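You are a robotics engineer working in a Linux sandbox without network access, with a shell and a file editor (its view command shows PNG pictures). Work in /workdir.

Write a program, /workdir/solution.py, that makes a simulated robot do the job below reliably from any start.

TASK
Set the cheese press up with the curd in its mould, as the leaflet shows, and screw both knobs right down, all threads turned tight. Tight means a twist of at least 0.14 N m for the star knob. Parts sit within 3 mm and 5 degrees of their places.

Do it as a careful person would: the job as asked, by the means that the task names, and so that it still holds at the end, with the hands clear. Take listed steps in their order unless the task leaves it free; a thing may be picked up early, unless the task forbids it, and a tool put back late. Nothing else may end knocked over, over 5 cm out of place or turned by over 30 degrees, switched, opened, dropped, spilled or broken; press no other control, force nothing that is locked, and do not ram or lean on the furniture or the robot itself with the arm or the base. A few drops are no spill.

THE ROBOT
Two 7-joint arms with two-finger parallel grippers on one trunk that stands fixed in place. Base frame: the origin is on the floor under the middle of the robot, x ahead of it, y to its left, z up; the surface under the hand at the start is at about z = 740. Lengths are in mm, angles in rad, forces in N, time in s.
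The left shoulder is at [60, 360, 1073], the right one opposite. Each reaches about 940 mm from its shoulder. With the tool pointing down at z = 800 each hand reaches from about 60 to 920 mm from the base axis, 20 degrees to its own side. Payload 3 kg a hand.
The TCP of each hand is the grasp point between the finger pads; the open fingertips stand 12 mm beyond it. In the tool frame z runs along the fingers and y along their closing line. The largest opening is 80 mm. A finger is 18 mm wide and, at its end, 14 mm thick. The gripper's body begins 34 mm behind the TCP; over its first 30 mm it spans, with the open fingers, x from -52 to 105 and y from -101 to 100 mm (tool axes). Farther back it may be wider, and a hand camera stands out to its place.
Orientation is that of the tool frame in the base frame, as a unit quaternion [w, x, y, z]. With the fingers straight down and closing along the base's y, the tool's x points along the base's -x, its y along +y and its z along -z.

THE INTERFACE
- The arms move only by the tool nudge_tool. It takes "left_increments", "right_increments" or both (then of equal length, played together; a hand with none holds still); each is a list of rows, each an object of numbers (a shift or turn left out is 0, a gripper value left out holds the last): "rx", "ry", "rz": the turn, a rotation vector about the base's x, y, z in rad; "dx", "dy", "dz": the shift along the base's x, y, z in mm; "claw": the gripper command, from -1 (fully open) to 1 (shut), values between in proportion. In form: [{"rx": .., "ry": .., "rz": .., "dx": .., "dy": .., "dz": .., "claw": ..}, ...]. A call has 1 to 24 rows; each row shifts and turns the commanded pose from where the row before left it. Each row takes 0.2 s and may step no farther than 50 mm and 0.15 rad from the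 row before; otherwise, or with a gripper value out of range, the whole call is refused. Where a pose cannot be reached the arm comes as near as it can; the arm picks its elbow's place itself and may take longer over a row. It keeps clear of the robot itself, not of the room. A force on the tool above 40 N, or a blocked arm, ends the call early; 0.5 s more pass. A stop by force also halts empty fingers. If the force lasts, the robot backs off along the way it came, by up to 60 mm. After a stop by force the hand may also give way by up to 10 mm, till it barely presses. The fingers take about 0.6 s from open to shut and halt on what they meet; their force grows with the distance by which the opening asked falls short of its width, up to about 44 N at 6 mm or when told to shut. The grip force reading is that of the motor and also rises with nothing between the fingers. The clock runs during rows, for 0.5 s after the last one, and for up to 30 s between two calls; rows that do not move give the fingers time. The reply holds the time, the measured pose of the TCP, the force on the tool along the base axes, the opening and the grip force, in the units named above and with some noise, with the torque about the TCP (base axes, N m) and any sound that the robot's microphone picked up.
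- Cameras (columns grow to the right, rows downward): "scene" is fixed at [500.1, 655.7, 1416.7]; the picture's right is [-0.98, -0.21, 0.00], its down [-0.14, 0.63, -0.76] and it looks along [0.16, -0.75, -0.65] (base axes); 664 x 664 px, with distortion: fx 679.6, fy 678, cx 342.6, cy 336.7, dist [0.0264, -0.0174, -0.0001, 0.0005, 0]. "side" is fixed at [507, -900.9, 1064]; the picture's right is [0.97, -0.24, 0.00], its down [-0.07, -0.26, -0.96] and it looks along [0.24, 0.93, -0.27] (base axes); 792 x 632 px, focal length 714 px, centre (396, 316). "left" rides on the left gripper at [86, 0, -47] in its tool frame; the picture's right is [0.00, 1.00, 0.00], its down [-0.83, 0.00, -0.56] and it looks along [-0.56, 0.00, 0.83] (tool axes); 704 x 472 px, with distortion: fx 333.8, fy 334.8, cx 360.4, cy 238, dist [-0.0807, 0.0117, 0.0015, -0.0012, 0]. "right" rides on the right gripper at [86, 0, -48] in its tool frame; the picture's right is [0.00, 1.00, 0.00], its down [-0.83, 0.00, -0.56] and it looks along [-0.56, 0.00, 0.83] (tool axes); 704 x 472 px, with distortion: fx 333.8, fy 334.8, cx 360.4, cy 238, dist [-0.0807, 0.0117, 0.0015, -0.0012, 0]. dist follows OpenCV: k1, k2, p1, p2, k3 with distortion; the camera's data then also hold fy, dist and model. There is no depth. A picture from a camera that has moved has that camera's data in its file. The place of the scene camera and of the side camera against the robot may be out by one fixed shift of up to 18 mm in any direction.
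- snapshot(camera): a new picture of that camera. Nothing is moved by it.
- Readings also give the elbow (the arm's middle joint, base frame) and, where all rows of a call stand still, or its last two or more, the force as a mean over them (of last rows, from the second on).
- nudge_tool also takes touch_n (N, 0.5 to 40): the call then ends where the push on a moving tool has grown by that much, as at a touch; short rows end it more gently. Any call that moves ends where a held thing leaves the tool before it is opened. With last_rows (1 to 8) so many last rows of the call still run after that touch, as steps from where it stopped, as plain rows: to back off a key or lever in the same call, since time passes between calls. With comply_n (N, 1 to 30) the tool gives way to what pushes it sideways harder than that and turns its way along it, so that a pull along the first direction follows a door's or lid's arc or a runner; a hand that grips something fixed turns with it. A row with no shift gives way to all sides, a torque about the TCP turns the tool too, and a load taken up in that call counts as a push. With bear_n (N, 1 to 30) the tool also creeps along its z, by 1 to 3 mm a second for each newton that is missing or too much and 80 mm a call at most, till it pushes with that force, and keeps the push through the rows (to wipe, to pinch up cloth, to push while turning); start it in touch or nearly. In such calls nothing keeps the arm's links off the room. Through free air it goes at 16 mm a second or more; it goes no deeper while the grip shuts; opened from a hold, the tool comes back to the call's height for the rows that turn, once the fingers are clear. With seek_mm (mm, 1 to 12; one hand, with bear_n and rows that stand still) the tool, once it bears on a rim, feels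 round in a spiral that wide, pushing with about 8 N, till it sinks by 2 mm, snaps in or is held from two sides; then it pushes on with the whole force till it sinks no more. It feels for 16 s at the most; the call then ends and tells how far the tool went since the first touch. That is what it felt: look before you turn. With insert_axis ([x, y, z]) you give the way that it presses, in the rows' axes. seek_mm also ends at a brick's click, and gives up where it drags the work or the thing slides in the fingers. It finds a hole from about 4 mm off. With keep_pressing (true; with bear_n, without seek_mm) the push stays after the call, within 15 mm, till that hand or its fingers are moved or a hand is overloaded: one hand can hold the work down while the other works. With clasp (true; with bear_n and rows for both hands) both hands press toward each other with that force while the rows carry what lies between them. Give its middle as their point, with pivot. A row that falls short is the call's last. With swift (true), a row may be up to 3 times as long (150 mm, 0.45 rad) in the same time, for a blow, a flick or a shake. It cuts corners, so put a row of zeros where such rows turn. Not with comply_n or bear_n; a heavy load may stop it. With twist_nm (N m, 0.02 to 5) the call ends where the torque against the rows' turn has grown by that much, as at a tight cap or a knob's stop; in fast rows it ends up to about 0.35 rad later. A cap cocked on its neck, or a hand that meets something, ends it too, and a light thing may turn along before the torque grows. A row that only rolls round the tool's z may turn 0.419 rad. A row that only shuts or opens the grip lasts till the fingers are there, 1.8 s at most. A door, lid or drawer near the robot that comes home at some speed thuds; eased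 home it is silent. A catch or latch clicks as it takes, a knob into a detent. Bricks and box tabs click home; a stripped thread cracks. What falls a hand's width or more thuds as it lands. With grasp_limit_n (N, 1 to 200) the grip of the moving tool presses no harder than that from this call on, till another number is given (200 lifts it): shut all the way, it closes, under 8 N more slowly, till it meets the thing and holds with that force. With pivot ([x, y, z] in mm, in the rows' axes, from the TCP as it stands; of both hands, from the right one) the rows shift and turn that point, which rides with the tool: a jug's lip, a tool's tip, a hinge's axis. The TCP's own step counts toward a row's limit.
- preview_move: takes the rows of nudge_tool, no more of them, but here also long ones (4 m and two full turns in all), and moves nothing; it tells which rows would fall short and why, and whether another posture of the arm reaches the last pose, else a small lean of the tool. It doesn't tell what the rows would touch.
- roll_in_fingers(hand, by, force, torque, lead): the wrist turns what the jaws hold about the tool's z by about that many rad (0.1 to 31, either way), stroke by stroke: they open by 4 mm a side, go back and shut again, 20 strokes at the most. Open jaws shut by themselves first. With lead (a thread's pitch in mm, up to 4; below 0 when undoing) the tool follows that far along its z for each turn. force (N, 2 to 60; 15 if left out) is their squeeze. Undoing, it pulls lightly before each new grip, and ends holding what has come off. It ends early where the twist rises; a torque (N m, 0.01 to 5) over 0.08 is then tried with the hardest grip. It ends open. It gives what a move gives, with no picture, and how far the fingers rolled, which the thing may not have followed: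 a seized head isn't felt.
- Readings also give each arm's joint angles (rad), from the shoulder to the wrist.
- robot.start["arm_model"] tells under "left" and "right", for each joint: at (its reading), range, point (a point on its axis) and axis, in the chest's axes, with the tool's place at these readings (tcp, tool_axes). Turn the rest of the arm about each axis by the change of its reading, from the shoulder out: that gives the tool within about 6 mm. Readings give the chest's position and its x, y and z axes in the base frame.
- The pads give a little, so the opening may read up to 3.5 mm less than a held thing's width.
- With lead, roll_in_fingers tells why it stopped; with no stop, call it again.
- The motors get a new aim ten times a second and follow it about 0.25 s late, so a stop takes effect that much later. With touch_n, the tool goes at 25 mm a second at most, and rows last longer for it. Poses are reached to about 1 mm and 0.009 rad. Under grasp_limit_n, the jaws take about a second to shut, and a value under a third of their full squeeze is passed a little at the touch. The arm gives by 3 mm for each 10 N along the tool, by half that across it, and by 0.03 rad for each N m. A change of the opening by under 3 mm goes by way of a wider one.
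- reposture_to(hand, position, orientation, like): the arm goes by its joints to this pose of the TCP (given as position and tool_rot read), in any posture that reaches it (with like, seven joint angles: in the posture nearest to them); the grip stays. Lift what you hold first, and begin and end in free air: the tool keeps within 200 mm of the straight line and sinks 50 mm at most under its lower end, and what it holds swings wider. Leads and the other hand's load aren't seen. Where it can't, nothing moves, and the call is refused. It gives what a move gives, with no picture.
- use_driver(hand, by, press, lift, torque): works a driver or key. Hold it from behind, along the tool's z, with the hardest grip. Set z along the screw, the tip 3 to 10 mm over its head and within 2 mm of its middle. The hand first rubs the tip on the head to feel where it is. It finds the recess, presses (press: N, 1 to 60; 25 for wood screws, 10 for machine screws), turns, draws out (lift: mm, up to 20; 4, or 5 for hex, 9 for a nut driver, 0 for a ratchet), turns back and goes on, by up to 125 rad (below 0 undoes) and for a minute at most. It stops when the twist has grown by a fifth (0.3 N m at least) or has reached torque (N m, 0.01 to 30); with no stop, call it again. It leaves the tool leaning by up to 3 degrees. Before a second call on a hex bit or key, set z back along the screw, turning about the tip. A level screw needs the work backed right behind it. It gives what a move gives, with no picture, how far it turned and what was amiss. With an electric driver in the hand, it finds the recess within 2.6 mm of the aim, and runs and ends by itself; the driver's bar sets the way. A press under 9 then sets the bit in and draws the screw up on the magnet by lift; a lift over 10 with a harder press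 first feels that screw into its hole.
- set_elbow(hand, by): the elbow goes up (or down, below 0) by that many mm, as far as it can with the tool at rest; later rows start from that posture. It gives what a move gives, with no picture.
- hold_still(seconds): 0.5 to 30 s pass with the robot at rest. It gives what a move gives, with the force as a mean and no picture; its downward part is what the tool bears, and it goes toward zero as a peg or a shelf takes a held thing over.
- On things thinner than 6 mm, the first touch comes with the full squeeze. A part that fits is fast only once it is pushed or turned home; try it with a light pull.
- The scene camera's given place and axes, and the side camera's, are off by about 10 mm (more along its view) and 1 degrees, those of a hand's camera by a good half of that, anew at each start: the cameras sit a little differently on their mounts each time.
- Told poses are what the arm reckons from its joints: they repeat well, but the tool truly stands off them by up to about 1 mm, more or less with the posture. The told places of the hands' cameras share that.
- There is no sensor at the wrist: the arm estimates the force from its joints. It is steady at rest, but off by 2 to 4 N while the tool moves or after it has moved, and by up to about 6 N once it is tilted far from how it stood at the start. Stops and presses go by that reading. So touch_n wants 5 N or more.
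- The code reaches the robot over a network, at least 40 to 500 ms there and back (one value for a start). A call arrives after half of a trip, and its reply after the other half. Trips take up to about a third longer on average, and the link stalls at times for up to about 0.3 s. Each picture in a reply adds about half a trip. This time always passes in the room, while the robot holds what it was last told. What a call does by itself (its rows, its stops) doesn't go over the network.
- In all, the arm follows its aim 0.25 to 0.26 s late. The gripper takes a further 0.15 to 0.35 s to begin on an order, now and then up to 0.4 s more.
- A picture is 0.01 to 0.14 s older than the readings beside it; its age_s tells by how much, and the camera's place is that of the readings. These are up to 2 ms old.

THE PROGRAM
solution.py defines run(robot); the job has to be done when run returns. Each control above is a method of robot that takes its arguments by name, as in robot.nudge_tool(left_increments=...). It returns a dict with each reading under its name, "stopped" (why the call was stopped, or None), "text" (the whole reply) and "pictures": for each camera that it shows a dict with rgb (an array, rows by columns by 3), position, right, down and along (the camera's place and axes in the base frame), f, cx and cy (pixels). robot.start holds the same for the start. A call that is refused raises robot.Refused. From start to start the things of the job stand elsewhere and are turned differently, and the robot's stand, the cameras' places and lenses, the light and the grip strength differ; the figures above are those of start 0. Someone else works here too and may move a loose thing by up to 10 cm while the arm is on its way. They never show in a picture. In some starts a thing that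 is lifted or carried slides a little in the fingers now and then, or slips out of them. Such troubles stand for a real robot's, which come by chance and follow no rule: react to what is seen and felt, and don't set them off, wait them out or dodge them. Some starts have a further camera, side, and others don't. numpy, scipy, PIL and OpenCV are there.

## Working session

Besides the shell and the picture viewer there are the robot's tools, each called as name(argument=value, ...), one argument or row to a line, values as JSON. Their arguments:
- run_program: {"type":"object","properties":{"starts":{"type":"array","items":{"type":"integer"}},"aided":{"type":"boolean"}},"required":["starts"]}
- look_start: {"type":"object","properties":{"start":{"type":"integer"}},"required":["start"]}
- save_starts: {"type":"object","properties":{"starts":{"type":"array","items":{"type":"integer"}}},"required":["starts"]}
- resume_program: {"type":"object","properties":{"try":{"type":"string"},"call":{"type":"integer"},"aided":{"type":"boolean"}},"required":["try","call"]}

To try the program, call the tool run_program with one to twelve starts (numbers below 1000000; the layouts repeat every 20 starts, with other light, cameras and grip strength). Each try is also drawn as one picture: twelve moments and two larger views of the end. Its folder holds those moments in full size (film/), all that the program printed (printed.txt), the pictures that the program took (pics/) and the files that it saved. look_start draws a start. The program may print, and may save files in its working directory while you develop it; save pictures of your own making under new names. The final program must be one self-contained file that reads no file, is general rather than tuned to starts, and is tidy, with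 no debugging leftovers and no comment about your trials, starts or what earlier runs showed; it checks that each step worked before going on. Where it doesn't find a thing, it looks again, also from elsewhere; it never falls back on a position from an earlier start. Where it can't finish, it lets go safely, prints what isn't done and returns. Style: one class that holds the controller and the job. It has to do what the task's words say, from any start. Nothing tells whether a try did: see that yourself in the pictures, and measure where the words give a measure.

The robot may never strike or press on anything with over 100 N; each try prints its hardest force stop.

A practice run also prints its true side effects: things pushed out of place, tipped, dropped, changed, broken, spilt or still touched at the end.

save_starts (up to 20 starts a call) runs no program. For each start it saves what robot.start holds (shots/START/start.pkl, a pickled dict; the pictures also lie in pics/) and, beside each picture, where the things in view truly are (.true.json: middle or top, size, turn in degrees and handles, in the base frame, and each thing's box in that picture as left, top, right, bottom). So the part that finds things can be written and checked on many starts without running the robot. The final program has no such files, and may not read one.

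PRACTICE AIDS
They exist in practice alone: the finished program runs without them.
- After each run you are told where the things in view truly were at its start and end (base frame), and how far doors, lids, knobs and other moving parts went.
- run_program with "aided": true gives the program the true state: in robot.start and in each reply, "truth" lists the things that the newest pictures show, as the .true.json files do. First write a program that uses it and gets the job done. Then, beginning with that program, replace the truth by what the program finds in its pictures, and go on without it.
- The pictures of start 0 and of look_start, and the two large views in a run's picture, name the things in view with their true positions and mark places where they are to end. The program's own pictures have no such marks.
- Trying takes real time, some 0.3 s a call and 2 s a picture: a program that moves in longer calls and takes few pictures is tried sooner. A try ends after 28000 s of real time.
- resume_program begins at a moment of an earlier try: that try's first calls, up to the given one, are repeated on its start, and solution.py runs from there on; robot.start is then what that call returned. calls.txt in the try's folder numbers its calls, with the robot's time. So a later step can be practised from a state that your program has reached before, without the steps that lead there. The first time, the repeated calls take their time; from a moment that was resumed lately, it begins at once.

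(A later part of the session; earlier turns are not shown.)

```bash
cd /workdir && cat src/a_geom.py src/b_models.py
```

```text
"""Assembles the cheese press as its leaflet shows and screws both knobs down.

Every thing is known by a small solid model. Models are fitted to the edges in the hand
cameras' pictures, both where they lie and while they are held; grips and paths are chosen
against the same models. Lengths are in mm, angles in rad, poses are 4 x 4 matrices.
"""
import collections
import contextlib
import itertools
import math
from types import SimpleNamespace as Record

import cv2
import numpy as np
from numpy.linalg import inv as inverse
from scipy.optimize import linprog
from scipy.spatial.transform import Rotation

# ---------------------------------------------------------------- geometry

X, Y, Z = np.eye(3)
DEG = math.pi / 180


def unit(v):
    return v / np.maximum(np.linalg.norm(v, axis=-1, keepdims=True), 1e-9)


def wrap(angle):
    return (angle + math.pi) % (2 * math.pi) - math.pi


def shift(x=0.0, y=0.0, z=0.0):
    pose = np.eye(4)
    pose[:3, 3] = x, y, z
    return pose


def turn(vector):
    pose = np.eye(4)
    pose[:3, :3] = cv2.Rodrigues(np.array(vector, float))[0]
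    return pose


def turn_between(a, b):
    """The shortest turn that takes direction a to direction b."""
    axis = np.cross(a, b)
    return turn(unit(axis) * math.atan2(np.linalg.norm(axis), np.dot(a, b)))


def turn_vector(pose):
    return Rotation.from_matrix(pose[:3, :3]).as_rotvec()


def angle_between(a, b):
    return math.atan2(np.linalg.norm(np.cross(a, b)), np.dot(a, b))


def carry(pose, points):
    return np.asarray(points, float) @ pose[:3, :3].T + pose[:3, 3]


def nudged(pose, change):
    """The pose shifted by change[:3] and turned about its own origin by change[3:6]."""
    moved = turn(change[3:6]) @ pose
    moved[:3, 3] = pose[:3, 3] + change[:3]
    return moved


def difference(start, end):
    """The change for which nudged(start, change) is end."""
    return np.r_[end[:3, 3] - start[:3, 3], turn_vector(end @ inverse(start))]


def heading(pose):
    return math.atan2(pose[1, 0], pose[0, 0])


# ---------------------------------------------------------------- solid models

def circle(radius, z, x=0.0, y=0.0, gap=2.0):
    """Points and tangents along a level circle."""
    angles = np.linspace(0, 2 * math.pi, max(10, int(2 * math.pi * radius / gap)), endpoint=False)
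    cos, sin = np.cos(angles), np.sin(angles)
    return np.c_[x + radius * cos, y + radius * sin, z + 0 * cos, -sin, cos, 0 * cos]


def line(a, b, gap=2.0):
    """Points and tangents along a straight edge."""
    a, b = np.array(a, float), np.array(b, float)
    count = max(2, int(np.linalg.norm(b - a) / gap))
    share = (np.arange(count)[:, None] + 0.5) / count
    return np.c_[a + share * (b - a), np.tile(unit(b - a), (count, 1))]


def rectangle(half_x, half_y, z, gap):
    corners = [(half_x, half_y, z), (-half_x, half_y, z), (-half_x, -half_y, z), (half_x, -half_y, z)]
    return np.vstack([line(corners[k - 1], corners[k], gap) for k in range(4)])


def block_edges(half_x, half_y, low, high, gap):
    posts = [line((x, y, low), (x, y, high), gap) for x in (-half_x, half_x) for y in (-half_y, half_y)]
    return np.vstack([rectangle(half_x, half_y, low, gap), rectangle(half_x, half_y, high, gap)] + posts)


def steps(low, high, gap):
    return np.linspace(low, high, max(2, math.ceil(abs(high - low) / gap) + 1))


def box_skin(low, high, gap):
    """Points all over the faces of a box."""
    spans = [steps(a, b, gap) for a, b in zip(low, high)]
    faces = [np.meshgrid(*[span[[0, -1]] if k == axis else span for k, span in enumerate(spans)]) for axis in range(3)]
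    return np.vstack([np.stack(face, -1).reshape(-1, 3) for face in faces])


def tube_skin(x, y, bore, outer, low, high, gap):
    """Points all over the ends and the outer wall of a tube."""
    rings = [(r, z) for r in steps(bore, outer, gap) for z in (low, high)] + [(outer, z) for z in steps(low, high, gap)]
    return np.vstack([circle(r, z, x, y, gap)[:, :3] for r, z in rings])


def model(edges, tubes=(), boxes=(), walls=(), wire=None, **facts):
    """tubes: x, y, bore radius, outer radius, low z, high z. boxes: low corner, high corner.
    walls: x, y, radius, low z, high z of the round walls whose outline shows against the ground.
    wire: points and tangents along the middle of a spring's wire."""
    skin = [tube_skin(*tube, 1.5) for tube in tubes] + [box_skin(*box, 1.8) for box in boxes]
    return Record(edges=np.vstack(edges), tubes=np.array(tubes, float).reshape(-1, 6), walls=list(walls), wire=wire,
                  boxes=np.array(boxes, float).reshape(-1, 2, 3), skin=np.vstack(skin or [np.zeros((0, 3))]), **facts)


def star(radius, z):
    angles = np.linspace(0, 2 * math.pi, 60, endpoint=False)
    reach = radius + 1.45 * np.cos(6 * angles)
    points = np.c_[reach * np.cos(angles), reach * np.sin(angles), z + 0 * angles]
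    return np.c_[points, unit(np.roll(points, -1, 0) - np.roll(points, 1, 0))]


def coil(radius, heights):
    """A spring's wire, by its heights after 0, 1, 6 and 7 turns."""
    turns = np.linspace(0, 7, 182)
    points = np.c_[radius * np.cos(2 * math.pi * turns), radius * np.sin(2 * math.pi * turns),
                   np.interp(turns, (0, 1, 6, 7), heights)]
    return model([np.zeros((0, 6))], wire=np.c_[points, unit(np.gradient(points, axis=0))])


def six_around(radius):
    return [(radius * math.cos(k * math.pi / 3), radius * math.sin(k * math.pi / 3)) for k in range(6)]


def beside_spout(edges):
    return edges[(edges[:, 1] > 0) | (np.abs(edges[:, 0]) > 12)]


def bar_model(half_x, half_y, height):
    return model([block_edges(half_x, half_y, 0, height, 4.0)]
                 + [circle(4.9, z, x, gap=1.3) for x in RODS for z in (0, height)],
                 boxes=[((-half_x, -half_y, 0), (half_x, half_y, height))], height=height, radius=100.0)


def board_model(half_x, half_y, pegs=()):
    """The pegs are too faint to tell which way round a board lies, so they count at both sides."""
    return model([rectangle(half_x, half_y, 7.7, 8.0)], [(k * x, k * y, 0, 3.6, 8, 20) for x, y in pegs for k in (-1, 1)],
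                 [((-half_x, -half_y, 0), (half_x, half_y, 7.7))], height=8.0, radius=175.0)


WIRE = 1.55
RODS, ROD_TOP, DECK = (-80.0, 80.0), 205.5, 22.5
BASE_PINS = [(-15, -55), (15, -55), (-39.7, 39.7), (39.7, 39.7)]
SPOUT = [line((x, -53, 10), (x, -72, 10)) for x in (-11, -8, 8, 11)] + [line((-10.5, -74, 3), (10.5, -74, 3))]
TRAY_TUBES = [(0, 0, 48.9, 52, 0, 17.1), (0, 0, 0, 52, 0, 3)] + [(x, y, 0, r, 0, z) for x, y in six_around(35.5)
                                                                 for r, z in ((2.7, 8), (1.4, 9.5))]
TRAY_MARKS = model(SPOUT + [circle(2.7, z, x, y, 1.5) for x, y in six_around(35.5) for z in (3, 8)], TRAY_TUBES,
                   walls=[(x, y, 2.7, 3, 8) for x, y in six_around(35.5)])
COIL = coil(6.3, (1.55, 3.75, 26.25, 28.45))

# Each origin is the middle of the underside. The tray's spout and the base's close pins lie along -y.
SHAPES = {
    "base": model(
        [rectangle(109.8, 67.2, 22.2, 6.0)] + [circle(2.9, DECK, x, y) for x, y in BASE_PINS]
        + [circle(r, z, x) for x in RODS for r, z in ((3.0, 205.3), (3.9, 179.7), (7.8, 25.2))],
        [(x, 0, 0, r, DECK, z) for x in RODS for r, z in ((3.9, 203.8), (3.0, 205.3), (7.8, 25.2))]
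        + [(x, y, 0, 2.9, DECK, 30.5) for x, y in BASE_PINS], [((-109.8, -67.2, 0), (109.8, 67.2, 22.2))],
        [(x, 0, 3.9, low, high) for x in RODS for low, high in ((30, 179), (181, 203))],
        height=DECK, radius=130.0),
    "rod top": model([circle(3.0, 205.3, gap=0.8), circle(3.9, 203.8, gap=0.8), circle(3.9, 179.7, gap=1.0)],
                     [(0, 0, 0, 3.9, 150, 203.8), (0, 0, 0, 3.0, 150, 205.3)],
                     walls=[(0, 0, 3.9, 181, 203), (0, 0, 3.9, 160, 179)], height=ROD_TOP, radius=4.0),
    "tray": model(
        [beside_spout(circle(r, z, gap=gap)) for r, z, gap in ((52, 17.1, 3), (48.9, 17.1, 3), (52, 0, 6), (48.9, 3, 8))]
        + SPOUT + [circle(2.7, 8, x, y)[::2] for x, y in six_around(35.5)], TRAY_TUBES,
        [((-11, -74, 0), (11, -50, 3)), ((-11, -72, 0), (-8, -50, 10)), ((8, -72, 0), (11, -50, 10))],
        [(0, 0, 52, 0, 17)], height=17.1, radius=75.0),
    "mould": model([circle(r, z) for r in (32, 29.3) for z in (0, 64)], [(0, 0, 29.3, 32, 0, 64)],
                   walls=[(0, 0, 32, 0, 64)], height=64.0, radius=32.0),
    "curd": model([circle(24, 48), circle(27.1, 45), circle(27.1, 2.8)],
                  [(0, 0, 0, 27.1, 2.8, 45), (0, 0, 0, 24, 0, 48)], walls=[(0, 0, 27.1, 3, 45)], height=48.0, radius=27.0),
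    "follower": model([circle(28, 7.4), circle(28, 1), circle(6.7, 27.6), circle(7.9, 26), circle(7.9, 7.4)],
                      [(0, 0, 0, 28, 0.9, 7.4), (0, 0, 0, 7.9, 0, 26), (0, 0, 0, 6.7, 0, 27.6)],
                      walls=[(0, 0, 28, 1, 7.4), (0, 0, 7.9, 8, 26)], height=27.6, radius=28.0),
    "pusher": model([circle(r, z, gap=1.5) for r, z in ((17.8, 35), (8.5, 34.3), (17.8, 0), (8.5, 0.7))],
                    [(0, 0, 8.5, 17.8, 0.7, 34.3), (0, 0, 9.3, 17.8, 0, 35)], walls=[(0, 0, 17.8, 0, 35)],
                    height=35.0, radius=18.0),
    "oak bar": bar_model(97.7, 20.0, 17.7),
    "spring": model([circle(r, z, gap=1.3) for r, z in ((7.8, 28), (4.8, 28), (7.8, 2), (4.8, 2))],
                    [(0, 0, 4.8, 7.8, 2, 28)], walls=[(0, 0, 7.8, 2, 28)], height=30.0, radius=8.0),
    "red bar": bar_model(95.9, 11.9, 11.7),
    "collar": model([circle(r, z, gap=1.0) for r, low in ((11, 0), (5.5, 0), (4.5, 1.1)) for z in (low, 9 - low)],
                    [(0, 0, 4.5, 11, 1.1, 7.9), (0, 0, 5.5, 11, 0, 9)], walls=[(0, 0, 11, 0, 9)],
                    height=9.0, radius=11.0),
    "knob": model([star(15, 18.8), star(16.5, 17.2), star(16.5, 7.2)]
                  + [circle(r, z, gap=1.3) for r, z in ((7.55, 18.8), (4.25, 18), (8.7, 0))],
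                  [(0, 0, 5.2, 15, 7.2, 18.4), (0, 0, 4.25, 8.7, 0, 18)]
                  + [(x, y, 0, 5, 7.2, 17.2) for x, y in six_around(12.9)],
                  walls=[(0, 0, 8.7, 0, 7)], height=18.8, radius=18.0),
    "square board": board_model(124.8, 124.8),
    "peg board": board_model(114.9, 129.8, [(-80, -30), (-25, -30)]),
    "leaflet": model([line((0, -218, 0), (0, 218, 0), 8.0)] + [line((0, y, 0), (200, y, 0), 8.0) for y in (-218, 218)],
                     boxes=[((0, -218, -3), (320, 218, 0))], height=0.0, radius=220.0),
}


def pad_marks(opening):
    """The edges of the dark finger pads, in the tool's frame."""
    marks = [((8.75, 9.2, -4.5), (8.75, 9.2, 7.5)), ((7.75, 8.26, -5.66), (-7.75, 8.26, -5.66)),
             ((-8.75, 1, -5.66), (-8.75, 7.5, -5.66)), ((6.34, 1, 11.24), (6.34, 8.5, 11.24)),
             ((-8.75, -0.13, -4.5), (-8.75, -0.13, 0))]
    return model([line(*[(x, side * (opening / 2 + y), z) for x, y, z in mark], gap=1.0)
                  for side in (-1, 1) for mark in marks])


def fingers(opening):
    """The two fingers as boxes in the tool's frame."""
    boxes = []
    for side, (half, inner, outer, back, front) in itertools.product((-1, 1), (
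            (8.8, 0, 14, -5.7, 9.5), (6.8, 0, 14, 9.5, 12.2), (9.5, 8, 21, -14, -5.7), (10.5, 13, 27, -34, -14))):
        near, far = sorted((side * (opening / 2 + inner), side * (opening / 2 + outer)))
        boxes.append(((-half, near, back), (half, far, front)))
    return Record(tubes=np.zeros((0, 6)), boxes=np.array(boxes), wire=None)
```

```bash
cd /workdir && cat src/e_plan.py
```

```text
# ---------------------------------------------------------------- reach, clearance, grips and paths

SHOULDERS = {"left": np.array([60.0, 360.0, 1073.0]), "right": np.array([60.0, -360.0, 1073.0])}
SIDES = {"left": 1, "right": -1}
DOWN = turn(math.pi * Y)
UPPER_ARM, LOWER_ARM, LONGEST_STRETCH = 326.6, 392.8, 712.0
ROLL_RANGE = (-3.648, 2.077)
MAP_CORNER, MAP_SIZE = np.array([380, -800]), np.array([820, 1600])
MARGINS = (2, 4, 7, 11, 17, 26, 40)


def lattice(xs, ys, zs):
    return np.array(list(itertools.product(xs, ys, zs)), float)


# Points on the hand's body in the tool's frame: palm, flanks, the box, the camera, its stalk and the last link.
HAND = np.vstack([
    lattice(steps(-32, 32, 11), steps(-101, 101, 11), [-34]), lattice([-32, 32], steps(-101, 101, 11), [-56, -80, -102]),
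    lattice(steps(-32, 32, 11), [-101, 101], [-100]), lattice([-25, 25], steps(-97, 75, 12), [-124, -147]),
    lattice([-52, -42], steps(-20, 20, 11), [-39, -60, -82]), lattice(steps(73, 106, 11), steps(-17, 17, 12), [-36, -75]),
    lattice(steps(40, 68, 10), [-8, 8], [-52, -85]), *[circle(49, -z, gap=13)[:, :3] for z in (100, 130, 160, 190)]])
# Points on the wrist, from its middle: toward the hand, along the tool, and toward the arm's inner side.
WRIST = np.vstack([*[circle(52, z, gap=14)[:, :3] for z in steps(-56, 114, 15)], circle(40, 130, gap=14)[:, :3],
                   lattice([20, 35, 50], [52], steps(-48, 48, 16))])
WRIST = WRIST[WRIST[:, 1] > -36]
# Points on the forearm: toward the inner side, across, and back from the wrist.
FOREARM = np.vstack([circle(54, back, inner, gap=17)[:, :3] for back in steps(35, 300, 22)
                     for inner in {max(0, 76 - 0.29 * back), 0}])


def finger_points(opening):
    """Points on the ends of the fingers and of their shoulders, in the tool's frame."""
    return np.vstack([lattice(steps(low[0], high[0], 4.5), steps(low[1], high[1], 4.7), [high[2]])
                      for low, high in fingers(opening).boxes])


def corner(a, b, opposite):
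    """The angle between two sides of a triangle."""
    return np.arccos(np.clip((a ** 2 + b ** 2 - opposite ** 2) / (2 * a * b), -1, 1))


def posture(hand, tools):
    """How an arm stands, elbow up, for each of these tool poses."""
    axis = tools[:, :3, 2]
    hub = tools[:, :3, 3] - 207 * axis - SHOULDERS[hand]
    forearm = unit(unit(hub) - 0.5 * Z)
    for _ in range(4):
        ahead = unit(forearm - (forearm * axis).sum(1, keepdims=True) * axis)
        wrist = hub - 88 * ahead
        stretch = np.linalg.norm(wrist, axis=1, keepdims=True)
        slope = np.arcsin(wrist[:, 2:] / stretch) - corner(stretch, LOWER_ARM, UPPER_ARM) - 0.212
        forearm = np.cos(slope) * unit(wrist * (1, 1, 0)) + np.sin(slope) * Z
    roll = SIDES[hand] * np.arctan2(-(ahead * tools[:, :3, 1]).sum(1), -(ahead * tools[:, :3, 0]).sum(1))
    roll = np.where(roll > sum(ROLL_RANGE) / 2 + math.pi, roll - 2 * math.pi, roll)
    elbow_hinge, wrist_hinge = unit(np.cross(Z, wrist)), np.cross(ahead, axis)
    twist = np.arctan2((np.cross(wrist_hinge, elbow_hinge) * forearm).sum(1), (wrist_hinge * elbow_hinge).sum(1))
    return Record(wrist=wrist + SHOULDERS[hand], stretch=stretch[:, 0], ahead=ahead, forearm=forearm, roll=roll,
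                  inner=-SIDES[hand] * wrist_hinge, twist=SIDES[hand] * twist,
                  flex=np.arccos(np.clip((forearm * axis).sum(1), -1, 1)))


def joint_angles(hand, tool):
    """The angles of that posture for one tool pose."""
    arm, side = posture(hand, tool[None]), SIDES[hand]
    wrist, stretch = arm.wrist[0] - SHOULDERS[hand], arm.stretch[0]
    angles = (-side * math.atan2(wrist[1], wrist[0]), angle_between(Z, wrist) - corner(stretch, UPPER_ARM, LOWER_ARM) - 0.255,
              0, math.pi + 0.467 - corner(UPPER_ARM, LOWER_ARM, stretch), arm.twist[0], arm.flex[0], arm.roll[0])
    return [float(angle) for angle in angles]


def strain(hand, tools, slack=0.0):
    """A cost for each tool pose: low well within reach, endless beyond it or over at the other arm's side."""
    arm = posture(hand, tools)
    spare = np.minimum(arm.roll - ROLL_RANGE[0], ROLL_RANGE[1] - arm.roll)
    lean = np.arccos(np.clip(-tools[:, 2, 2], -1, 1))
    cost = (np.maximum(arm.stretch - 675, 0) / 20) ** 2 + 4 * np.maximum(0.5 - spare, 0) + 0.6 * (lean / 0.35) ** 2
    fine = ((arm.stretch < LONGEST_STRETCH + 1.5 * slack) & (np.minimum(spare, arm.flex - 0.1) > 0.2 - 0.03 * slack)
            & (np.abs(arm.twist) < 1.3 + 0.06 * slack) & (lean < 1.0 + 0.03 * slack) & (tools[:, 1, 3] * SIDES[hand] > -260 - 3 * slack))
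    return np.where(fine, cost + 0.05 * np.abs(arm.roll) + 4 * np.maximum(np.abs(arm.twist) - 0.8, 0), math.inf)


def map_cells(points):
    cells = np.clip((points[..., :2] - MAP_CORNER + 0.5).astype(np.int32), 0, MAP_SIZE - 1)
    return cells[..., 0] * MAP_SIZE[1] + cells[..., 1]


def relief(things, snags=(), slack=0.0):
    """The scene to plan in: a height map of the things for each margin by which they are widened,
    the tool poses that went wrong before, and the slack by which limits may be passed."""
    heights = np.full(MAP_SIZE.prod(), TABLE, np.float32)
    for thing in things:
        points = carry(thing.pose, SHAPES[thing.kind].skin)
        np.maximum.at(heights, map_cells(points), points[:, 2].astype(np.float32))
    maps = [heights.reshape(MAP_SIZE)]
    for growth in np.diff(MARGINS, prepend=0):
        maps.append(cv2.dilate(maps[-1], cv2.getStructuringElement(cv2.MORPH_ELLIPSE, (2 * growth + 1,) * 2)))
    return Record(maps=[heights.ravel() for heights in maps[1:]], snags=snags, slack=slack)


def spread_out(tools, points):
    return points.astype(np.float32) @ tools[:, :3, :3].transpose(0, 2, 1).astype(np.float32) + tools[:, None, :3, 3]


def rises(scene, hand, tools, opening, load=None):
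    """How far each tool pose would have to rise for the arm to clear everything, by ever wider margins."""
    arm = posture(hand, tools)
    wrists, forearms = (np.stack([*axes, arm.wrist], 2) for axes in (
        (arm.ahead, tools[:, :3, 2], arm.inner), (arm.inner, np.cross(arm.forearm, arm.inner), -arm.forearm)))
    groups = [(spread_out(tools, finger_points(opening)), 1.0, (0, 1, 2, 4)), (spread_out(tools, HAND), 4.0, (2, 3, 4, 5)),
              (spread_out(wrists, WRIST), 6.0, (3, 4, 5, 6)), (spread_out(forearms, FOREARM), 6.0, (3, 4, 5, 6))]
    if load is not None:
        groups.append((spread_out(tools, load), 1.0, (0, 1, 2, 4)))
    needs = []
    for points, gap, levels in groups:
        cells = map_cells(points)
        needs.append([(scene.maps[level][cells] - points[..., 2]).max(1) + gap for level in levels])
    return np.max(needs, 0)


def raised(tools, heights):
    tools = np.array(tools)
    tools[..., 2, 3] += heights
    return tools


def judge(scene, hand, tools, opening, give, per_mm, headroom):
    """The cost of each tool pose and the rise that it needs, of which give is allowed.
    The arm must also reach the pose raised by the headroom."""
    cost = np.maximum(strain(hand, tools, scene.slack), strain(hand, raised(tools, headroom), scene.slack))
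    rise, fine = np.zeros(len(tools)), np.flatnonzero(np.isfinite(cost))
    for some in np.array_split(fine, len(fine) // 400 + 1) if len(fine) else ():
        needs = np.maximum(rises(scene, hand, tools[some], opening)[:3], 0)
        options = per_mm * needs + 1.5 * (needs[:, None] < needs - 0.5).sum(1) + np.maximum(needs - give, 0)
        options[needs > give + scene.slack] = math.inf
        rise[some] = np.take_along_axis(needs, options.argmin(0)[None], 0)[0]
        cost[some] += options.min(0)
    for snag in scene.snags:
        near = np.linalg.norm((tools - snag)[:, :2, 3], axis=1) < 25
        cost += 6 * (near & (np.linalg.norm((tools - snag)[:, :3, :3], axis=(1, 2)) < 0.6))
    return cost, rise


def handling(width, tips, seat, entry, drop=1.0, force=200.0, support="base"):
    """width: between the pads. tips: how far the fingertips stay over the part's underside.
    seat, entry: that underside's height over the base's, when home and when it first meets the press.
    drop: how far it may slide home after it is let go. support: what it is centred on."""
    return Record(width=width, tips=tips, seat=seat, entry=entry, drop=drop, force=force, support=support)


HANDLING = {
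    "tray": handling(3, 4.5, 23.8, 31), "mould": handling(64, 36, 27.2, 33.5, support="tray"),
    "curd": handling(54, 35, 27.2, 91.2, 40, 4.0, "mould"), "follower": handling(16, 12, 75.7, 91.2, 8, support="mould"),
    "pusher": handling(35.6, 17, 83.1, 103.3, 8, support="follower"), "oak bar": handling(40, 3, 118.4, ROD_TOP, 52),
    "spring": handling(15.6, 14, 136.3, ROD_TOP, 22), "red bar": handling(24, 1.5, 166.4, ROD_TOP, 14),
    "collar": handling(22, 1.5, 178.1, ROD_TOP, 6), "knob": handling(34, 4.5, 196.7, ROD_TOP),
}
KNOB_DOWN, PITCH, LOBE = 189.3, 1.25, math.pi / 3
FULL_CIRCLE = np.array([turn(angle * DEG * Z) for angle in range(0, 360, 10)])


def grip_pose(tips, lean):
    """The tool leaning about its closing line, its fingers' lowest point at height tips, its pads on the z axis."""
    pose = turn(lean * Y) @ DOWN
    lowest = carry(pose, finger_points(0))[:, 2].min()
    pads = carry(pose, (float(np.clip(-9 * lean, -4, 4)), 0, 7))
    return shift(-pads[0], 0, tips - lowest) @ pose


def grips_for(kind):
    """The ways to hold a part, as tool poses in its frame; their costs; whether each is central enough to fit it;
    and the turns about its axis that leave the part the same."""
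    tips, found = HANDLING[kind].tips, []
    if kind == "tray":
        for angle, side, lean, shallow in itertools.product(range(-60, 241, 10), (-1, 1), range(-30, 31, 10), (0, 6)):
            site = turn(angle * DEG * Z) @ shift(50.5) @ turn(side * math.pi / 2 * Z)
            found.append((site @ grip_pose(tips + shallow, lean * DEG), 0.15 * shallow + abs(lean) / 30, True))
        turns = FULL_CIRCLE[:1]
    elif kind.endswith("bar"):
        for along, lean in itertools.product(range(-72, 73, 6), range(-36, 37, 6)):
            found.append((shift(along) @ grip_pose(tips, lean * DEG), (along / 35) ** 2, abs(along) < 50))
        turns = FULL_CIRCLE[::18]
    else:
        found = [(grip_pose(tips, lean * DEG), 0.0, True) for lean in range(-42, 43, 6)]
        turns = FULL_CIRCLE
    poses, costs, central = (np.array(column) for column in zip(*found))
    camera_low = np.maximum(-poses[:, 2, 0], 0)
    alone = Record(kind=kind, pose=shift(780, 360, TABLE))
    opening = min(80, HANDLING[kind].width + (14 if kind == "tray" else 30))
    free = rises(relief([alone]), "left", alone.pose @ poses, opening)[0] < 0.5
    return Record(poses=poses[free], costs=(costs + (10 if kind == "spring" else 2) * camera_low)[free],
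                  central=central[free], turns=turns)


GRIPS = {kind: grips_for(kind) for kind in PARTS}


def judge_turns(scene, hand, poses, grips, *limits):
    """The tool poses that hold a part at each of these poses with each grip, and their costs and rises."""
    tools = poses[:, None] @ grips[None]
    costs, needs = (values.reshape(tools.shape[:2]) for values in judge(scene, hand, tools.reshape(-1, 4, 4), *limits))
    return Record(tools=tools, costs=costs, rises=needs)


def best_turns(*choices):
    """For each grip, the cheapest of those."""
    found = judge_turns(*choices)
    best = found.costs.argmin(0), np.arange(found.costs.shape[1])
    return Record(tools=found.tools[best], costs=found.costs[best], rises=found.rises[best])


def picks(scene, hand, kind, pose):
    """For each grip, the best way to take a part at this pose, with the fingers wide open or else less so."""
    how, best = HANDLING[kind], None
    poses = pose @ GRIPS[kind].turns[::6 if kind == "knob" else 1]
    give = float(np.clip(SHAPES[kind].height - how.tips - 4.5, 0, 7))
    for gap, extra in ((14 if kind == "tray" else 30 if kind.endswith("bar") else 20, 0.0), (9, 1.0)):
        opening = min(80, how.width + gap)
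        found = best_turns(scene, hand, poses, GRIPS[kind].poses, opening, give, 0.5, 60)
        found.costs, found.openings = found.costs + extra + GRIPS[kind].costs, np.full(len(found.costs), opening)
        best = best or found
        better = found.costs < best.costs
        for key, values in vars(found).items():
            getattr(best, key)[better] = values[better]
    return best


def seatings(scene, hand, kind, seat, grips=None):
    """For each of these grips, or else of all, the best way to let a part go at its seat in the press."""
    how = HANDLING[kind]
    found = best_turns(scene, hand, seat @ GRIPS[kind].turns, GRIPS[kind].poses if grips is None else grips,
                       how.width + 7, how.drop, 0.06, how.entry - how.seat + 14)
    if grips is None:
        found.costs[~GRIPS[kind].central] = math.inf
    return found


def set_downs(scene, hand, kind, spot, grips):
    """For each grip, the best way to set a part down on a free spot."""
    return best_turns(scene, hand, spot @ GRIPS[kind].turns, grips, min(80, HANDLING[kind].width + 12), 2.5, 0.5, 60)


def plan_strokes(scene, pose):
    """The hand and the grip that turn a knob at this pose best, and the angles between which its strokes run."""
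    best, grips = Record(cost=math.inf), GRIPS["knob"].poses
    for hand in SIDES:
        costs = judge_turns(scene, hand, pose @ FULL_CIRCLE, grips, 48, 0.5, 0, 45).costs + GRIPS["knob"].costs
        for lobes in (1, 2):
            worst = np.max([np.roll(costs, -k, 0) for k in range(6 * lobes + 1)], 0) + 6 / lobes
            low, grip = np.unravel_index(worst.argmin(), worst.shape)
            if worst[low, grip] < best.cost:
                best = Record(cost=worst[low, grip], hand=hand, grip=grips[grip], low=low * 10 * DEG,
                              high=low * 10 * DEG + lobes * LOBE)
    return best


def bare_ground(views, things):
    """A map of where the views show the bare table, or a board or a part lies."""
    seen = 0
    for view in views:
        image, weight = from_above(view, TABLE)
        seen = np.maximum(seen, likeness(log_colour(image) - view.table, "table") * (weight > 0.05))
    to_map = np.float32([[0, CELL, AREA[2] - MAP_CORNER[1]], [CELL, 0, AREA[0] - MAP_CORNER[0]]])
    bare = cv2.warpAffine(np.uint8(cv2.blur(seen, (5, 5)) > 0.25), to_map, tuple(int(n) for n in MAP_SIZE[::-1]))
    bare.ravel()[relief(things).maps[0] > TABLE + 1] = 1
    return cv2.morphologyEx(bare, cv2.MORPH_CLOSE, np.ones((15, 15), np.uint8)).ravel() > 0


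def footprint(kind):
    skin = SHAPES[kind].skin
    return skin[::len(skin) // 300] * (1, 1, 0)


def free_spots(scene, kind, things, bare):
    """Poses at which a part would stand level on bare ground, with room round it."""
    outline, spots = footprint(kind), []
    angles = range(0, 360, 30) if kind == "tray" else range(0, 180, 15) if kind.endswith("bar") else [0]
    for x, y in itertools.product(range(570, 800, 20), range(-560, 561, 20)):
        ground = ground_under(np.array([[x, y, TABLE]]), things)[0]
        if ground > TABLE + 10 or scene.maps[5][map_cells(np.array([x, y]))] > ground + 1.5:
            continue
        for angle in angles:
            pose = shift(x, y, ground) @ turn(angle * DEG * Z)
            cells = map_cells(carry(pose, outline))
            if (scene.maps[4][cells].max() < ground + 1.5 and bare[cells].mean() > 0.97
                    and ground_under(carry(pose, 1.1 * outline), things).min() == ground):
                spots.append(pose)
    return spots


def cheapest(taking, leaving):
    """The cheapest hand and grip, given each hand's ways to take a part and to leave it."""
    hand = min(taking, key=lambda hand: (taking[hand].costs + leaving[hand].costs).min())
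    costs, take = taking[hand].costs + leaving[hand].costs, taking[hand]
    k = costs.argmin()
    return Record(cost=costs[k], hand=hand, tool=raised(take.tools[k], take.rises[k]), opening=take.openings[k], spot=None)


def plan_move(part, seat, others, bare, snags):
    """How to take a part: straight to its seat or, where that is much easier, first to a free spot."""
    kind, grips = part.kind, GRIPS[part.kind]
    scene, without = relief([part, *others], snags), relief(others, snags)
    taking = {hand: picks(scene, hand, kind, part.pose) for hand in SIDES}
    seating = {hand: seatings(without, hand, kind, seat) for hand in SIDES}
    best = cheapest(taking, seating)
    first = min(taking, key=lambda hand: taking[hand].costs.min())
    second = min(seating, key=lambda hand: (seating[hand].costs + grips.costs).min())
    if best.cost < 7 or best.cost <= taking[first].costs.min() + (seating[second].costs + grips.costs).min() + 6:
        return best

    def rough_cost(spot):
        cost = np.linalg.norm((spot - part.pose)[:2, 3]) / 300
        for hand, ways in ((first, taking[first]), (second, seating[second])):
            tools = spot @ grips.turns[::len(grips.turns) // 6 + 1, None] @ grips.poses[np.argsort(ways.costs)[:3]]
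            cost += min(50, strain(hand, tools.reshape(-1, 4, 4)).min())
        return cost

    for tried, spot in enumerate(sorted(free_spots(without, kind, others, bare), key=rough_cost)[:150:3]):
        if tried >= 12 and np.isfinite(best.cost):
            break
        leg = cheapest({first: taking[first]}, {first: set_downs(without, first, kind, spot, grips.poses)})
        leg.cost += 4 + cheapest({second: picks(without, second, kind, spot)}, seating).cost
        if leg.cost < best.cost:
            best, leg.spot = leg, spot
    return best


def moved(things, change):
    return [Record(kind=thing.kind, pose=change @ thing.pose) for thing in things]


def pick_cost(part, others, snags):
    scene = relief([part, *others], snags)
    return min(picks(scene, hand, part.kind, part.pose).costs.min() for hand in SIDES)


def plan_drag(bar, others, bare, snags):
    """How to draw a bar along the ground, by pressing on it, to where it can be taken; None if there is no way."""
    if pick_cost(bar, others, snags) < 15:
        return None
    scene, outline = relief(others, snags), carry(bar.pose, footprint(bar.kind))
    ground = ground_under(outline, others).max()
    hand = "left" if bar.pose[1, 3] > 0 else "right"
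    tops = [shift(*carry(bar.pose, (along, 0, SHAPES[bar.kind].height))) for along in (-60, 0, 60)]
    leans = np.array([grip_pose(0, lean * DEG) for lean in range(0, 49, 6)])
    presses = judge_turns(scene, hand, np.vstack([top @ FULL_CIRCLE[::2] for top in tops]), leans, 4, 0, 0, 60)
    tool = presses.tools.reshape(-1, 4, 4)[presses.costs.argmin()]
    paths, seen = [[shift()]], {(0, 0)}
    for path in paths:
        there, = moved([bar], path[-1])
        if (len(path) > 2 and strain(hand, there.pose @ GRIPS[bar.kind].poses).min() < 2.5
                and pick_cost(there, others, snags) < 6):
            return Record(hand=hand, tool=tool, opening=4, path=path)
        for step in ((-1, 0), (0, -1), (0, 1), (-1, -1), (-1, 1)):
            place = tuple(np.rint(path[-1][:2, 3] / 12) + step)
            change = shift(*np.multiply(place, 12))
            cells = map_cells(carry(change, outline))
            if (place not in seen and len(path) < 30 and bare[cells].mean() > 0.9
                    and scene.maps[min(len(path) - 1, 2)][cells].max() < ground + 1.5
                    and np.isfinite(judge(scene, hand, (change @ tool)[None], 4, 0, 0, 40)[0][0])):
                seen.add(place)
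                paths.append([*path, change])
    return None


def trailing(base, x, bearing):
    """How the base moves, step by step, while its rod at x is drawn at this bearing and its other end trails."""
    rod, outward = carry(base, (x, 0, 0)), np.sign(x) * base[:3, 0]
    pull, tail = carry(turn(bearing * Z), outward), rod - 210 * outward
    for distance in range(0, 181, 5):
        hitch = rod + distance * pull
        way = unit(hitch - tail)
        tail = hitch - 210 * way
        yield shift(*hitch) @ turn_between(outward, way) @ shift(*-rod)


def plan_tow(press, rods, part, seat, others, bare, snags):
    """How to draw the press by one of these rods to where the part can be taken and fitted and both knobs
    can be turned, or at least to another place; None if it can't be moved."""
    base, scene = press[0].pose, relief([part, *others], snags)
    outline = carry(base, rectangle(109.8, 67.2, 0, 4.0)[:, :3])
    leans = np.array([grip_pose(ROD_TOP - 16, lean * DEG) for lean in range(-12, 25, 6)])

    def crowding(change):
        cells = map_cells(carry(change, outline))
        return (scene.maps[3][cells] > TABLE + 2).sum() + 5 * (scene.maps[0][cells] > TABLE + 2).sum() + (~bare[cells]).sum() / 6

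    def hardship(change):
        things = [*moved(press, change), *others]
        around = relief(things, snags)
        costs = [pick_cost(part, things, snags),
                 min(seatings(around, hand, part.kind, change @ seat).costs.min() for hand in SIDES)]
        costs += [plan_strokes(around, change @ base @ shift(x, 0, KNOB_DOWN)).cost / 2 for x in rods]
        return np.minimum(costs, 25).sum()

    best = None
    for x, bearing in itertools.product(rods, range(-100, 101, 20)):
        path = list(itertools.takewhile(lambda change: crowding(change) <= crowding(shift()) + 1,
                                        trailing(base, x, bearing * DEG)))
        for end in range(len(path) - 1, 3, -6):
            cost, stations = hardship(path[end]) + end / 15, np.array(path[end::-4] + path[:1]) @ base @ shift(x)
            for hand in SIDES if best is None or cost < best.cost else ():
                grips = (FULL_CIRCLE[::3, None] @ leans).reshape(-1, 4, 4)
                holds = judge_turns(scene, hand, stations, grips, 30, 0, 0, 45).costs.max(0) / 2
                if np.isfinite(holds.min()) and (best is None or cost + holds.min() < best.cost):
                    best = Record(cost=cost + holds.min(), hand=hand, x=x, grip=shift(x) @ grips[holds.argmin()],
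                                  path=path[:end + 1])
    return best


def sweep(hand, start, goal, count):
    """Tool poses from start to goal: round the shoulder, and with a roll that the wrist's range allows."""
    ends = []
    for tool, roll in zip((start, goal), SIDES[hand] * posture(hand, np.array([start, goal])).roll):
        x, y, z = tool[:3, 3] - SHOULDERS[hand]
        bearing = math.atan2(y, x)
        local = turn(-bearing * Z) @ tool
        lean = turn_between(-Z, local[:3, 2])
        twist = roll + wrap(heading(inverse(lean) @ local @ DOWN) - roll)
        ends.append(np.r_[bearing, math.hypot(x, y), z, twist, turn_vector(lean)])
    return np.array([shift(*SHOULDERS[hand]) @ turn(e[0] * Z) @ shift(e[1], 0, e[2]) @ turn(e[4:]) @ turn(e[3] * Z) @ DOWN
                     for e in np.linspace(*ends, count)])


def arch(heights):
    """The lowest line without a hollow that lies over these heights."""
    line_, places = np.array(heights, float), np.arange(len(heights))
    for a, b in itertools.combinations(places, 2):
        line_[a:b + 1] = np.maximum(line_[a:b + 1], np.interp(places[a:b + 1], (a, b), (heights[a], heights[b])))
    return line_


def within_reach(hand, tools, stretch=LONGEST_STRETCH):
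    """The tool poses, drawn toward the shoulder where the arm would have to stretch farther than that."""
    tools = np.array(tools)
    for _ in range(3):
        excess = np.maximum(posture(hand, tools).stretch - stretch, 0)
        tools[:, :3, 3] -= excess[:, None] * unit((tools[:, :3, 3] - SHOULDERS[hand]) * (1, 1, 0))
    return tools


def straight_up(hand, tool, height):
    """Poses from the tool's up by that height, as straight as the arm's reach allows."""
    heights = steps(0, height, 30)
    return within_reach(hand, raised([tool] * len(heights), heights), max(LONGEST_STRETCH, *posture(hand, tool[None]).stretch))


def route(scene, hand, start, goal, opening, load, floor):
    """Tool poses from over the start to over the goal, clear of everything, with nothing under the floor."""
    turning = np.ptp(posture(hand, np.array([start, goal])).roll) + angle_between(start[:3, 2], goal[:3, 2])
    tools = sweep(hand, start, goal, int(max(np.linalg.norm((goal - start)[:2, 3]) / 14, turning / 0.1)) + 2)
    lowest = finger_points(opening) if load is None else np.vstack([finger_points(opening), load])
    heights = np.full(len(tools), -math.inf)
    heights[[0, -1]] = start[2, 3], goal[2, 3]
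    for _ in range(5):
        need = np.maximum(rises(scene, hand, tools, opening, load)[3] + 12, floor - spread_out(tools, lowest)[..., 2].min(1))
        need = np.pad(tools[:, 2, 3] + need, 1, "edge")
        heights = arch(np.max([heights, need[:-2], need[1:-1], need[2:]], 0))
        tools[:, 2, 3] = heights
        if posture(hand, tools).stretch.max() < LONGEST_STRETCH + 0.5:
            break
        tools = within_reach(hand, tools)
    return tools
```

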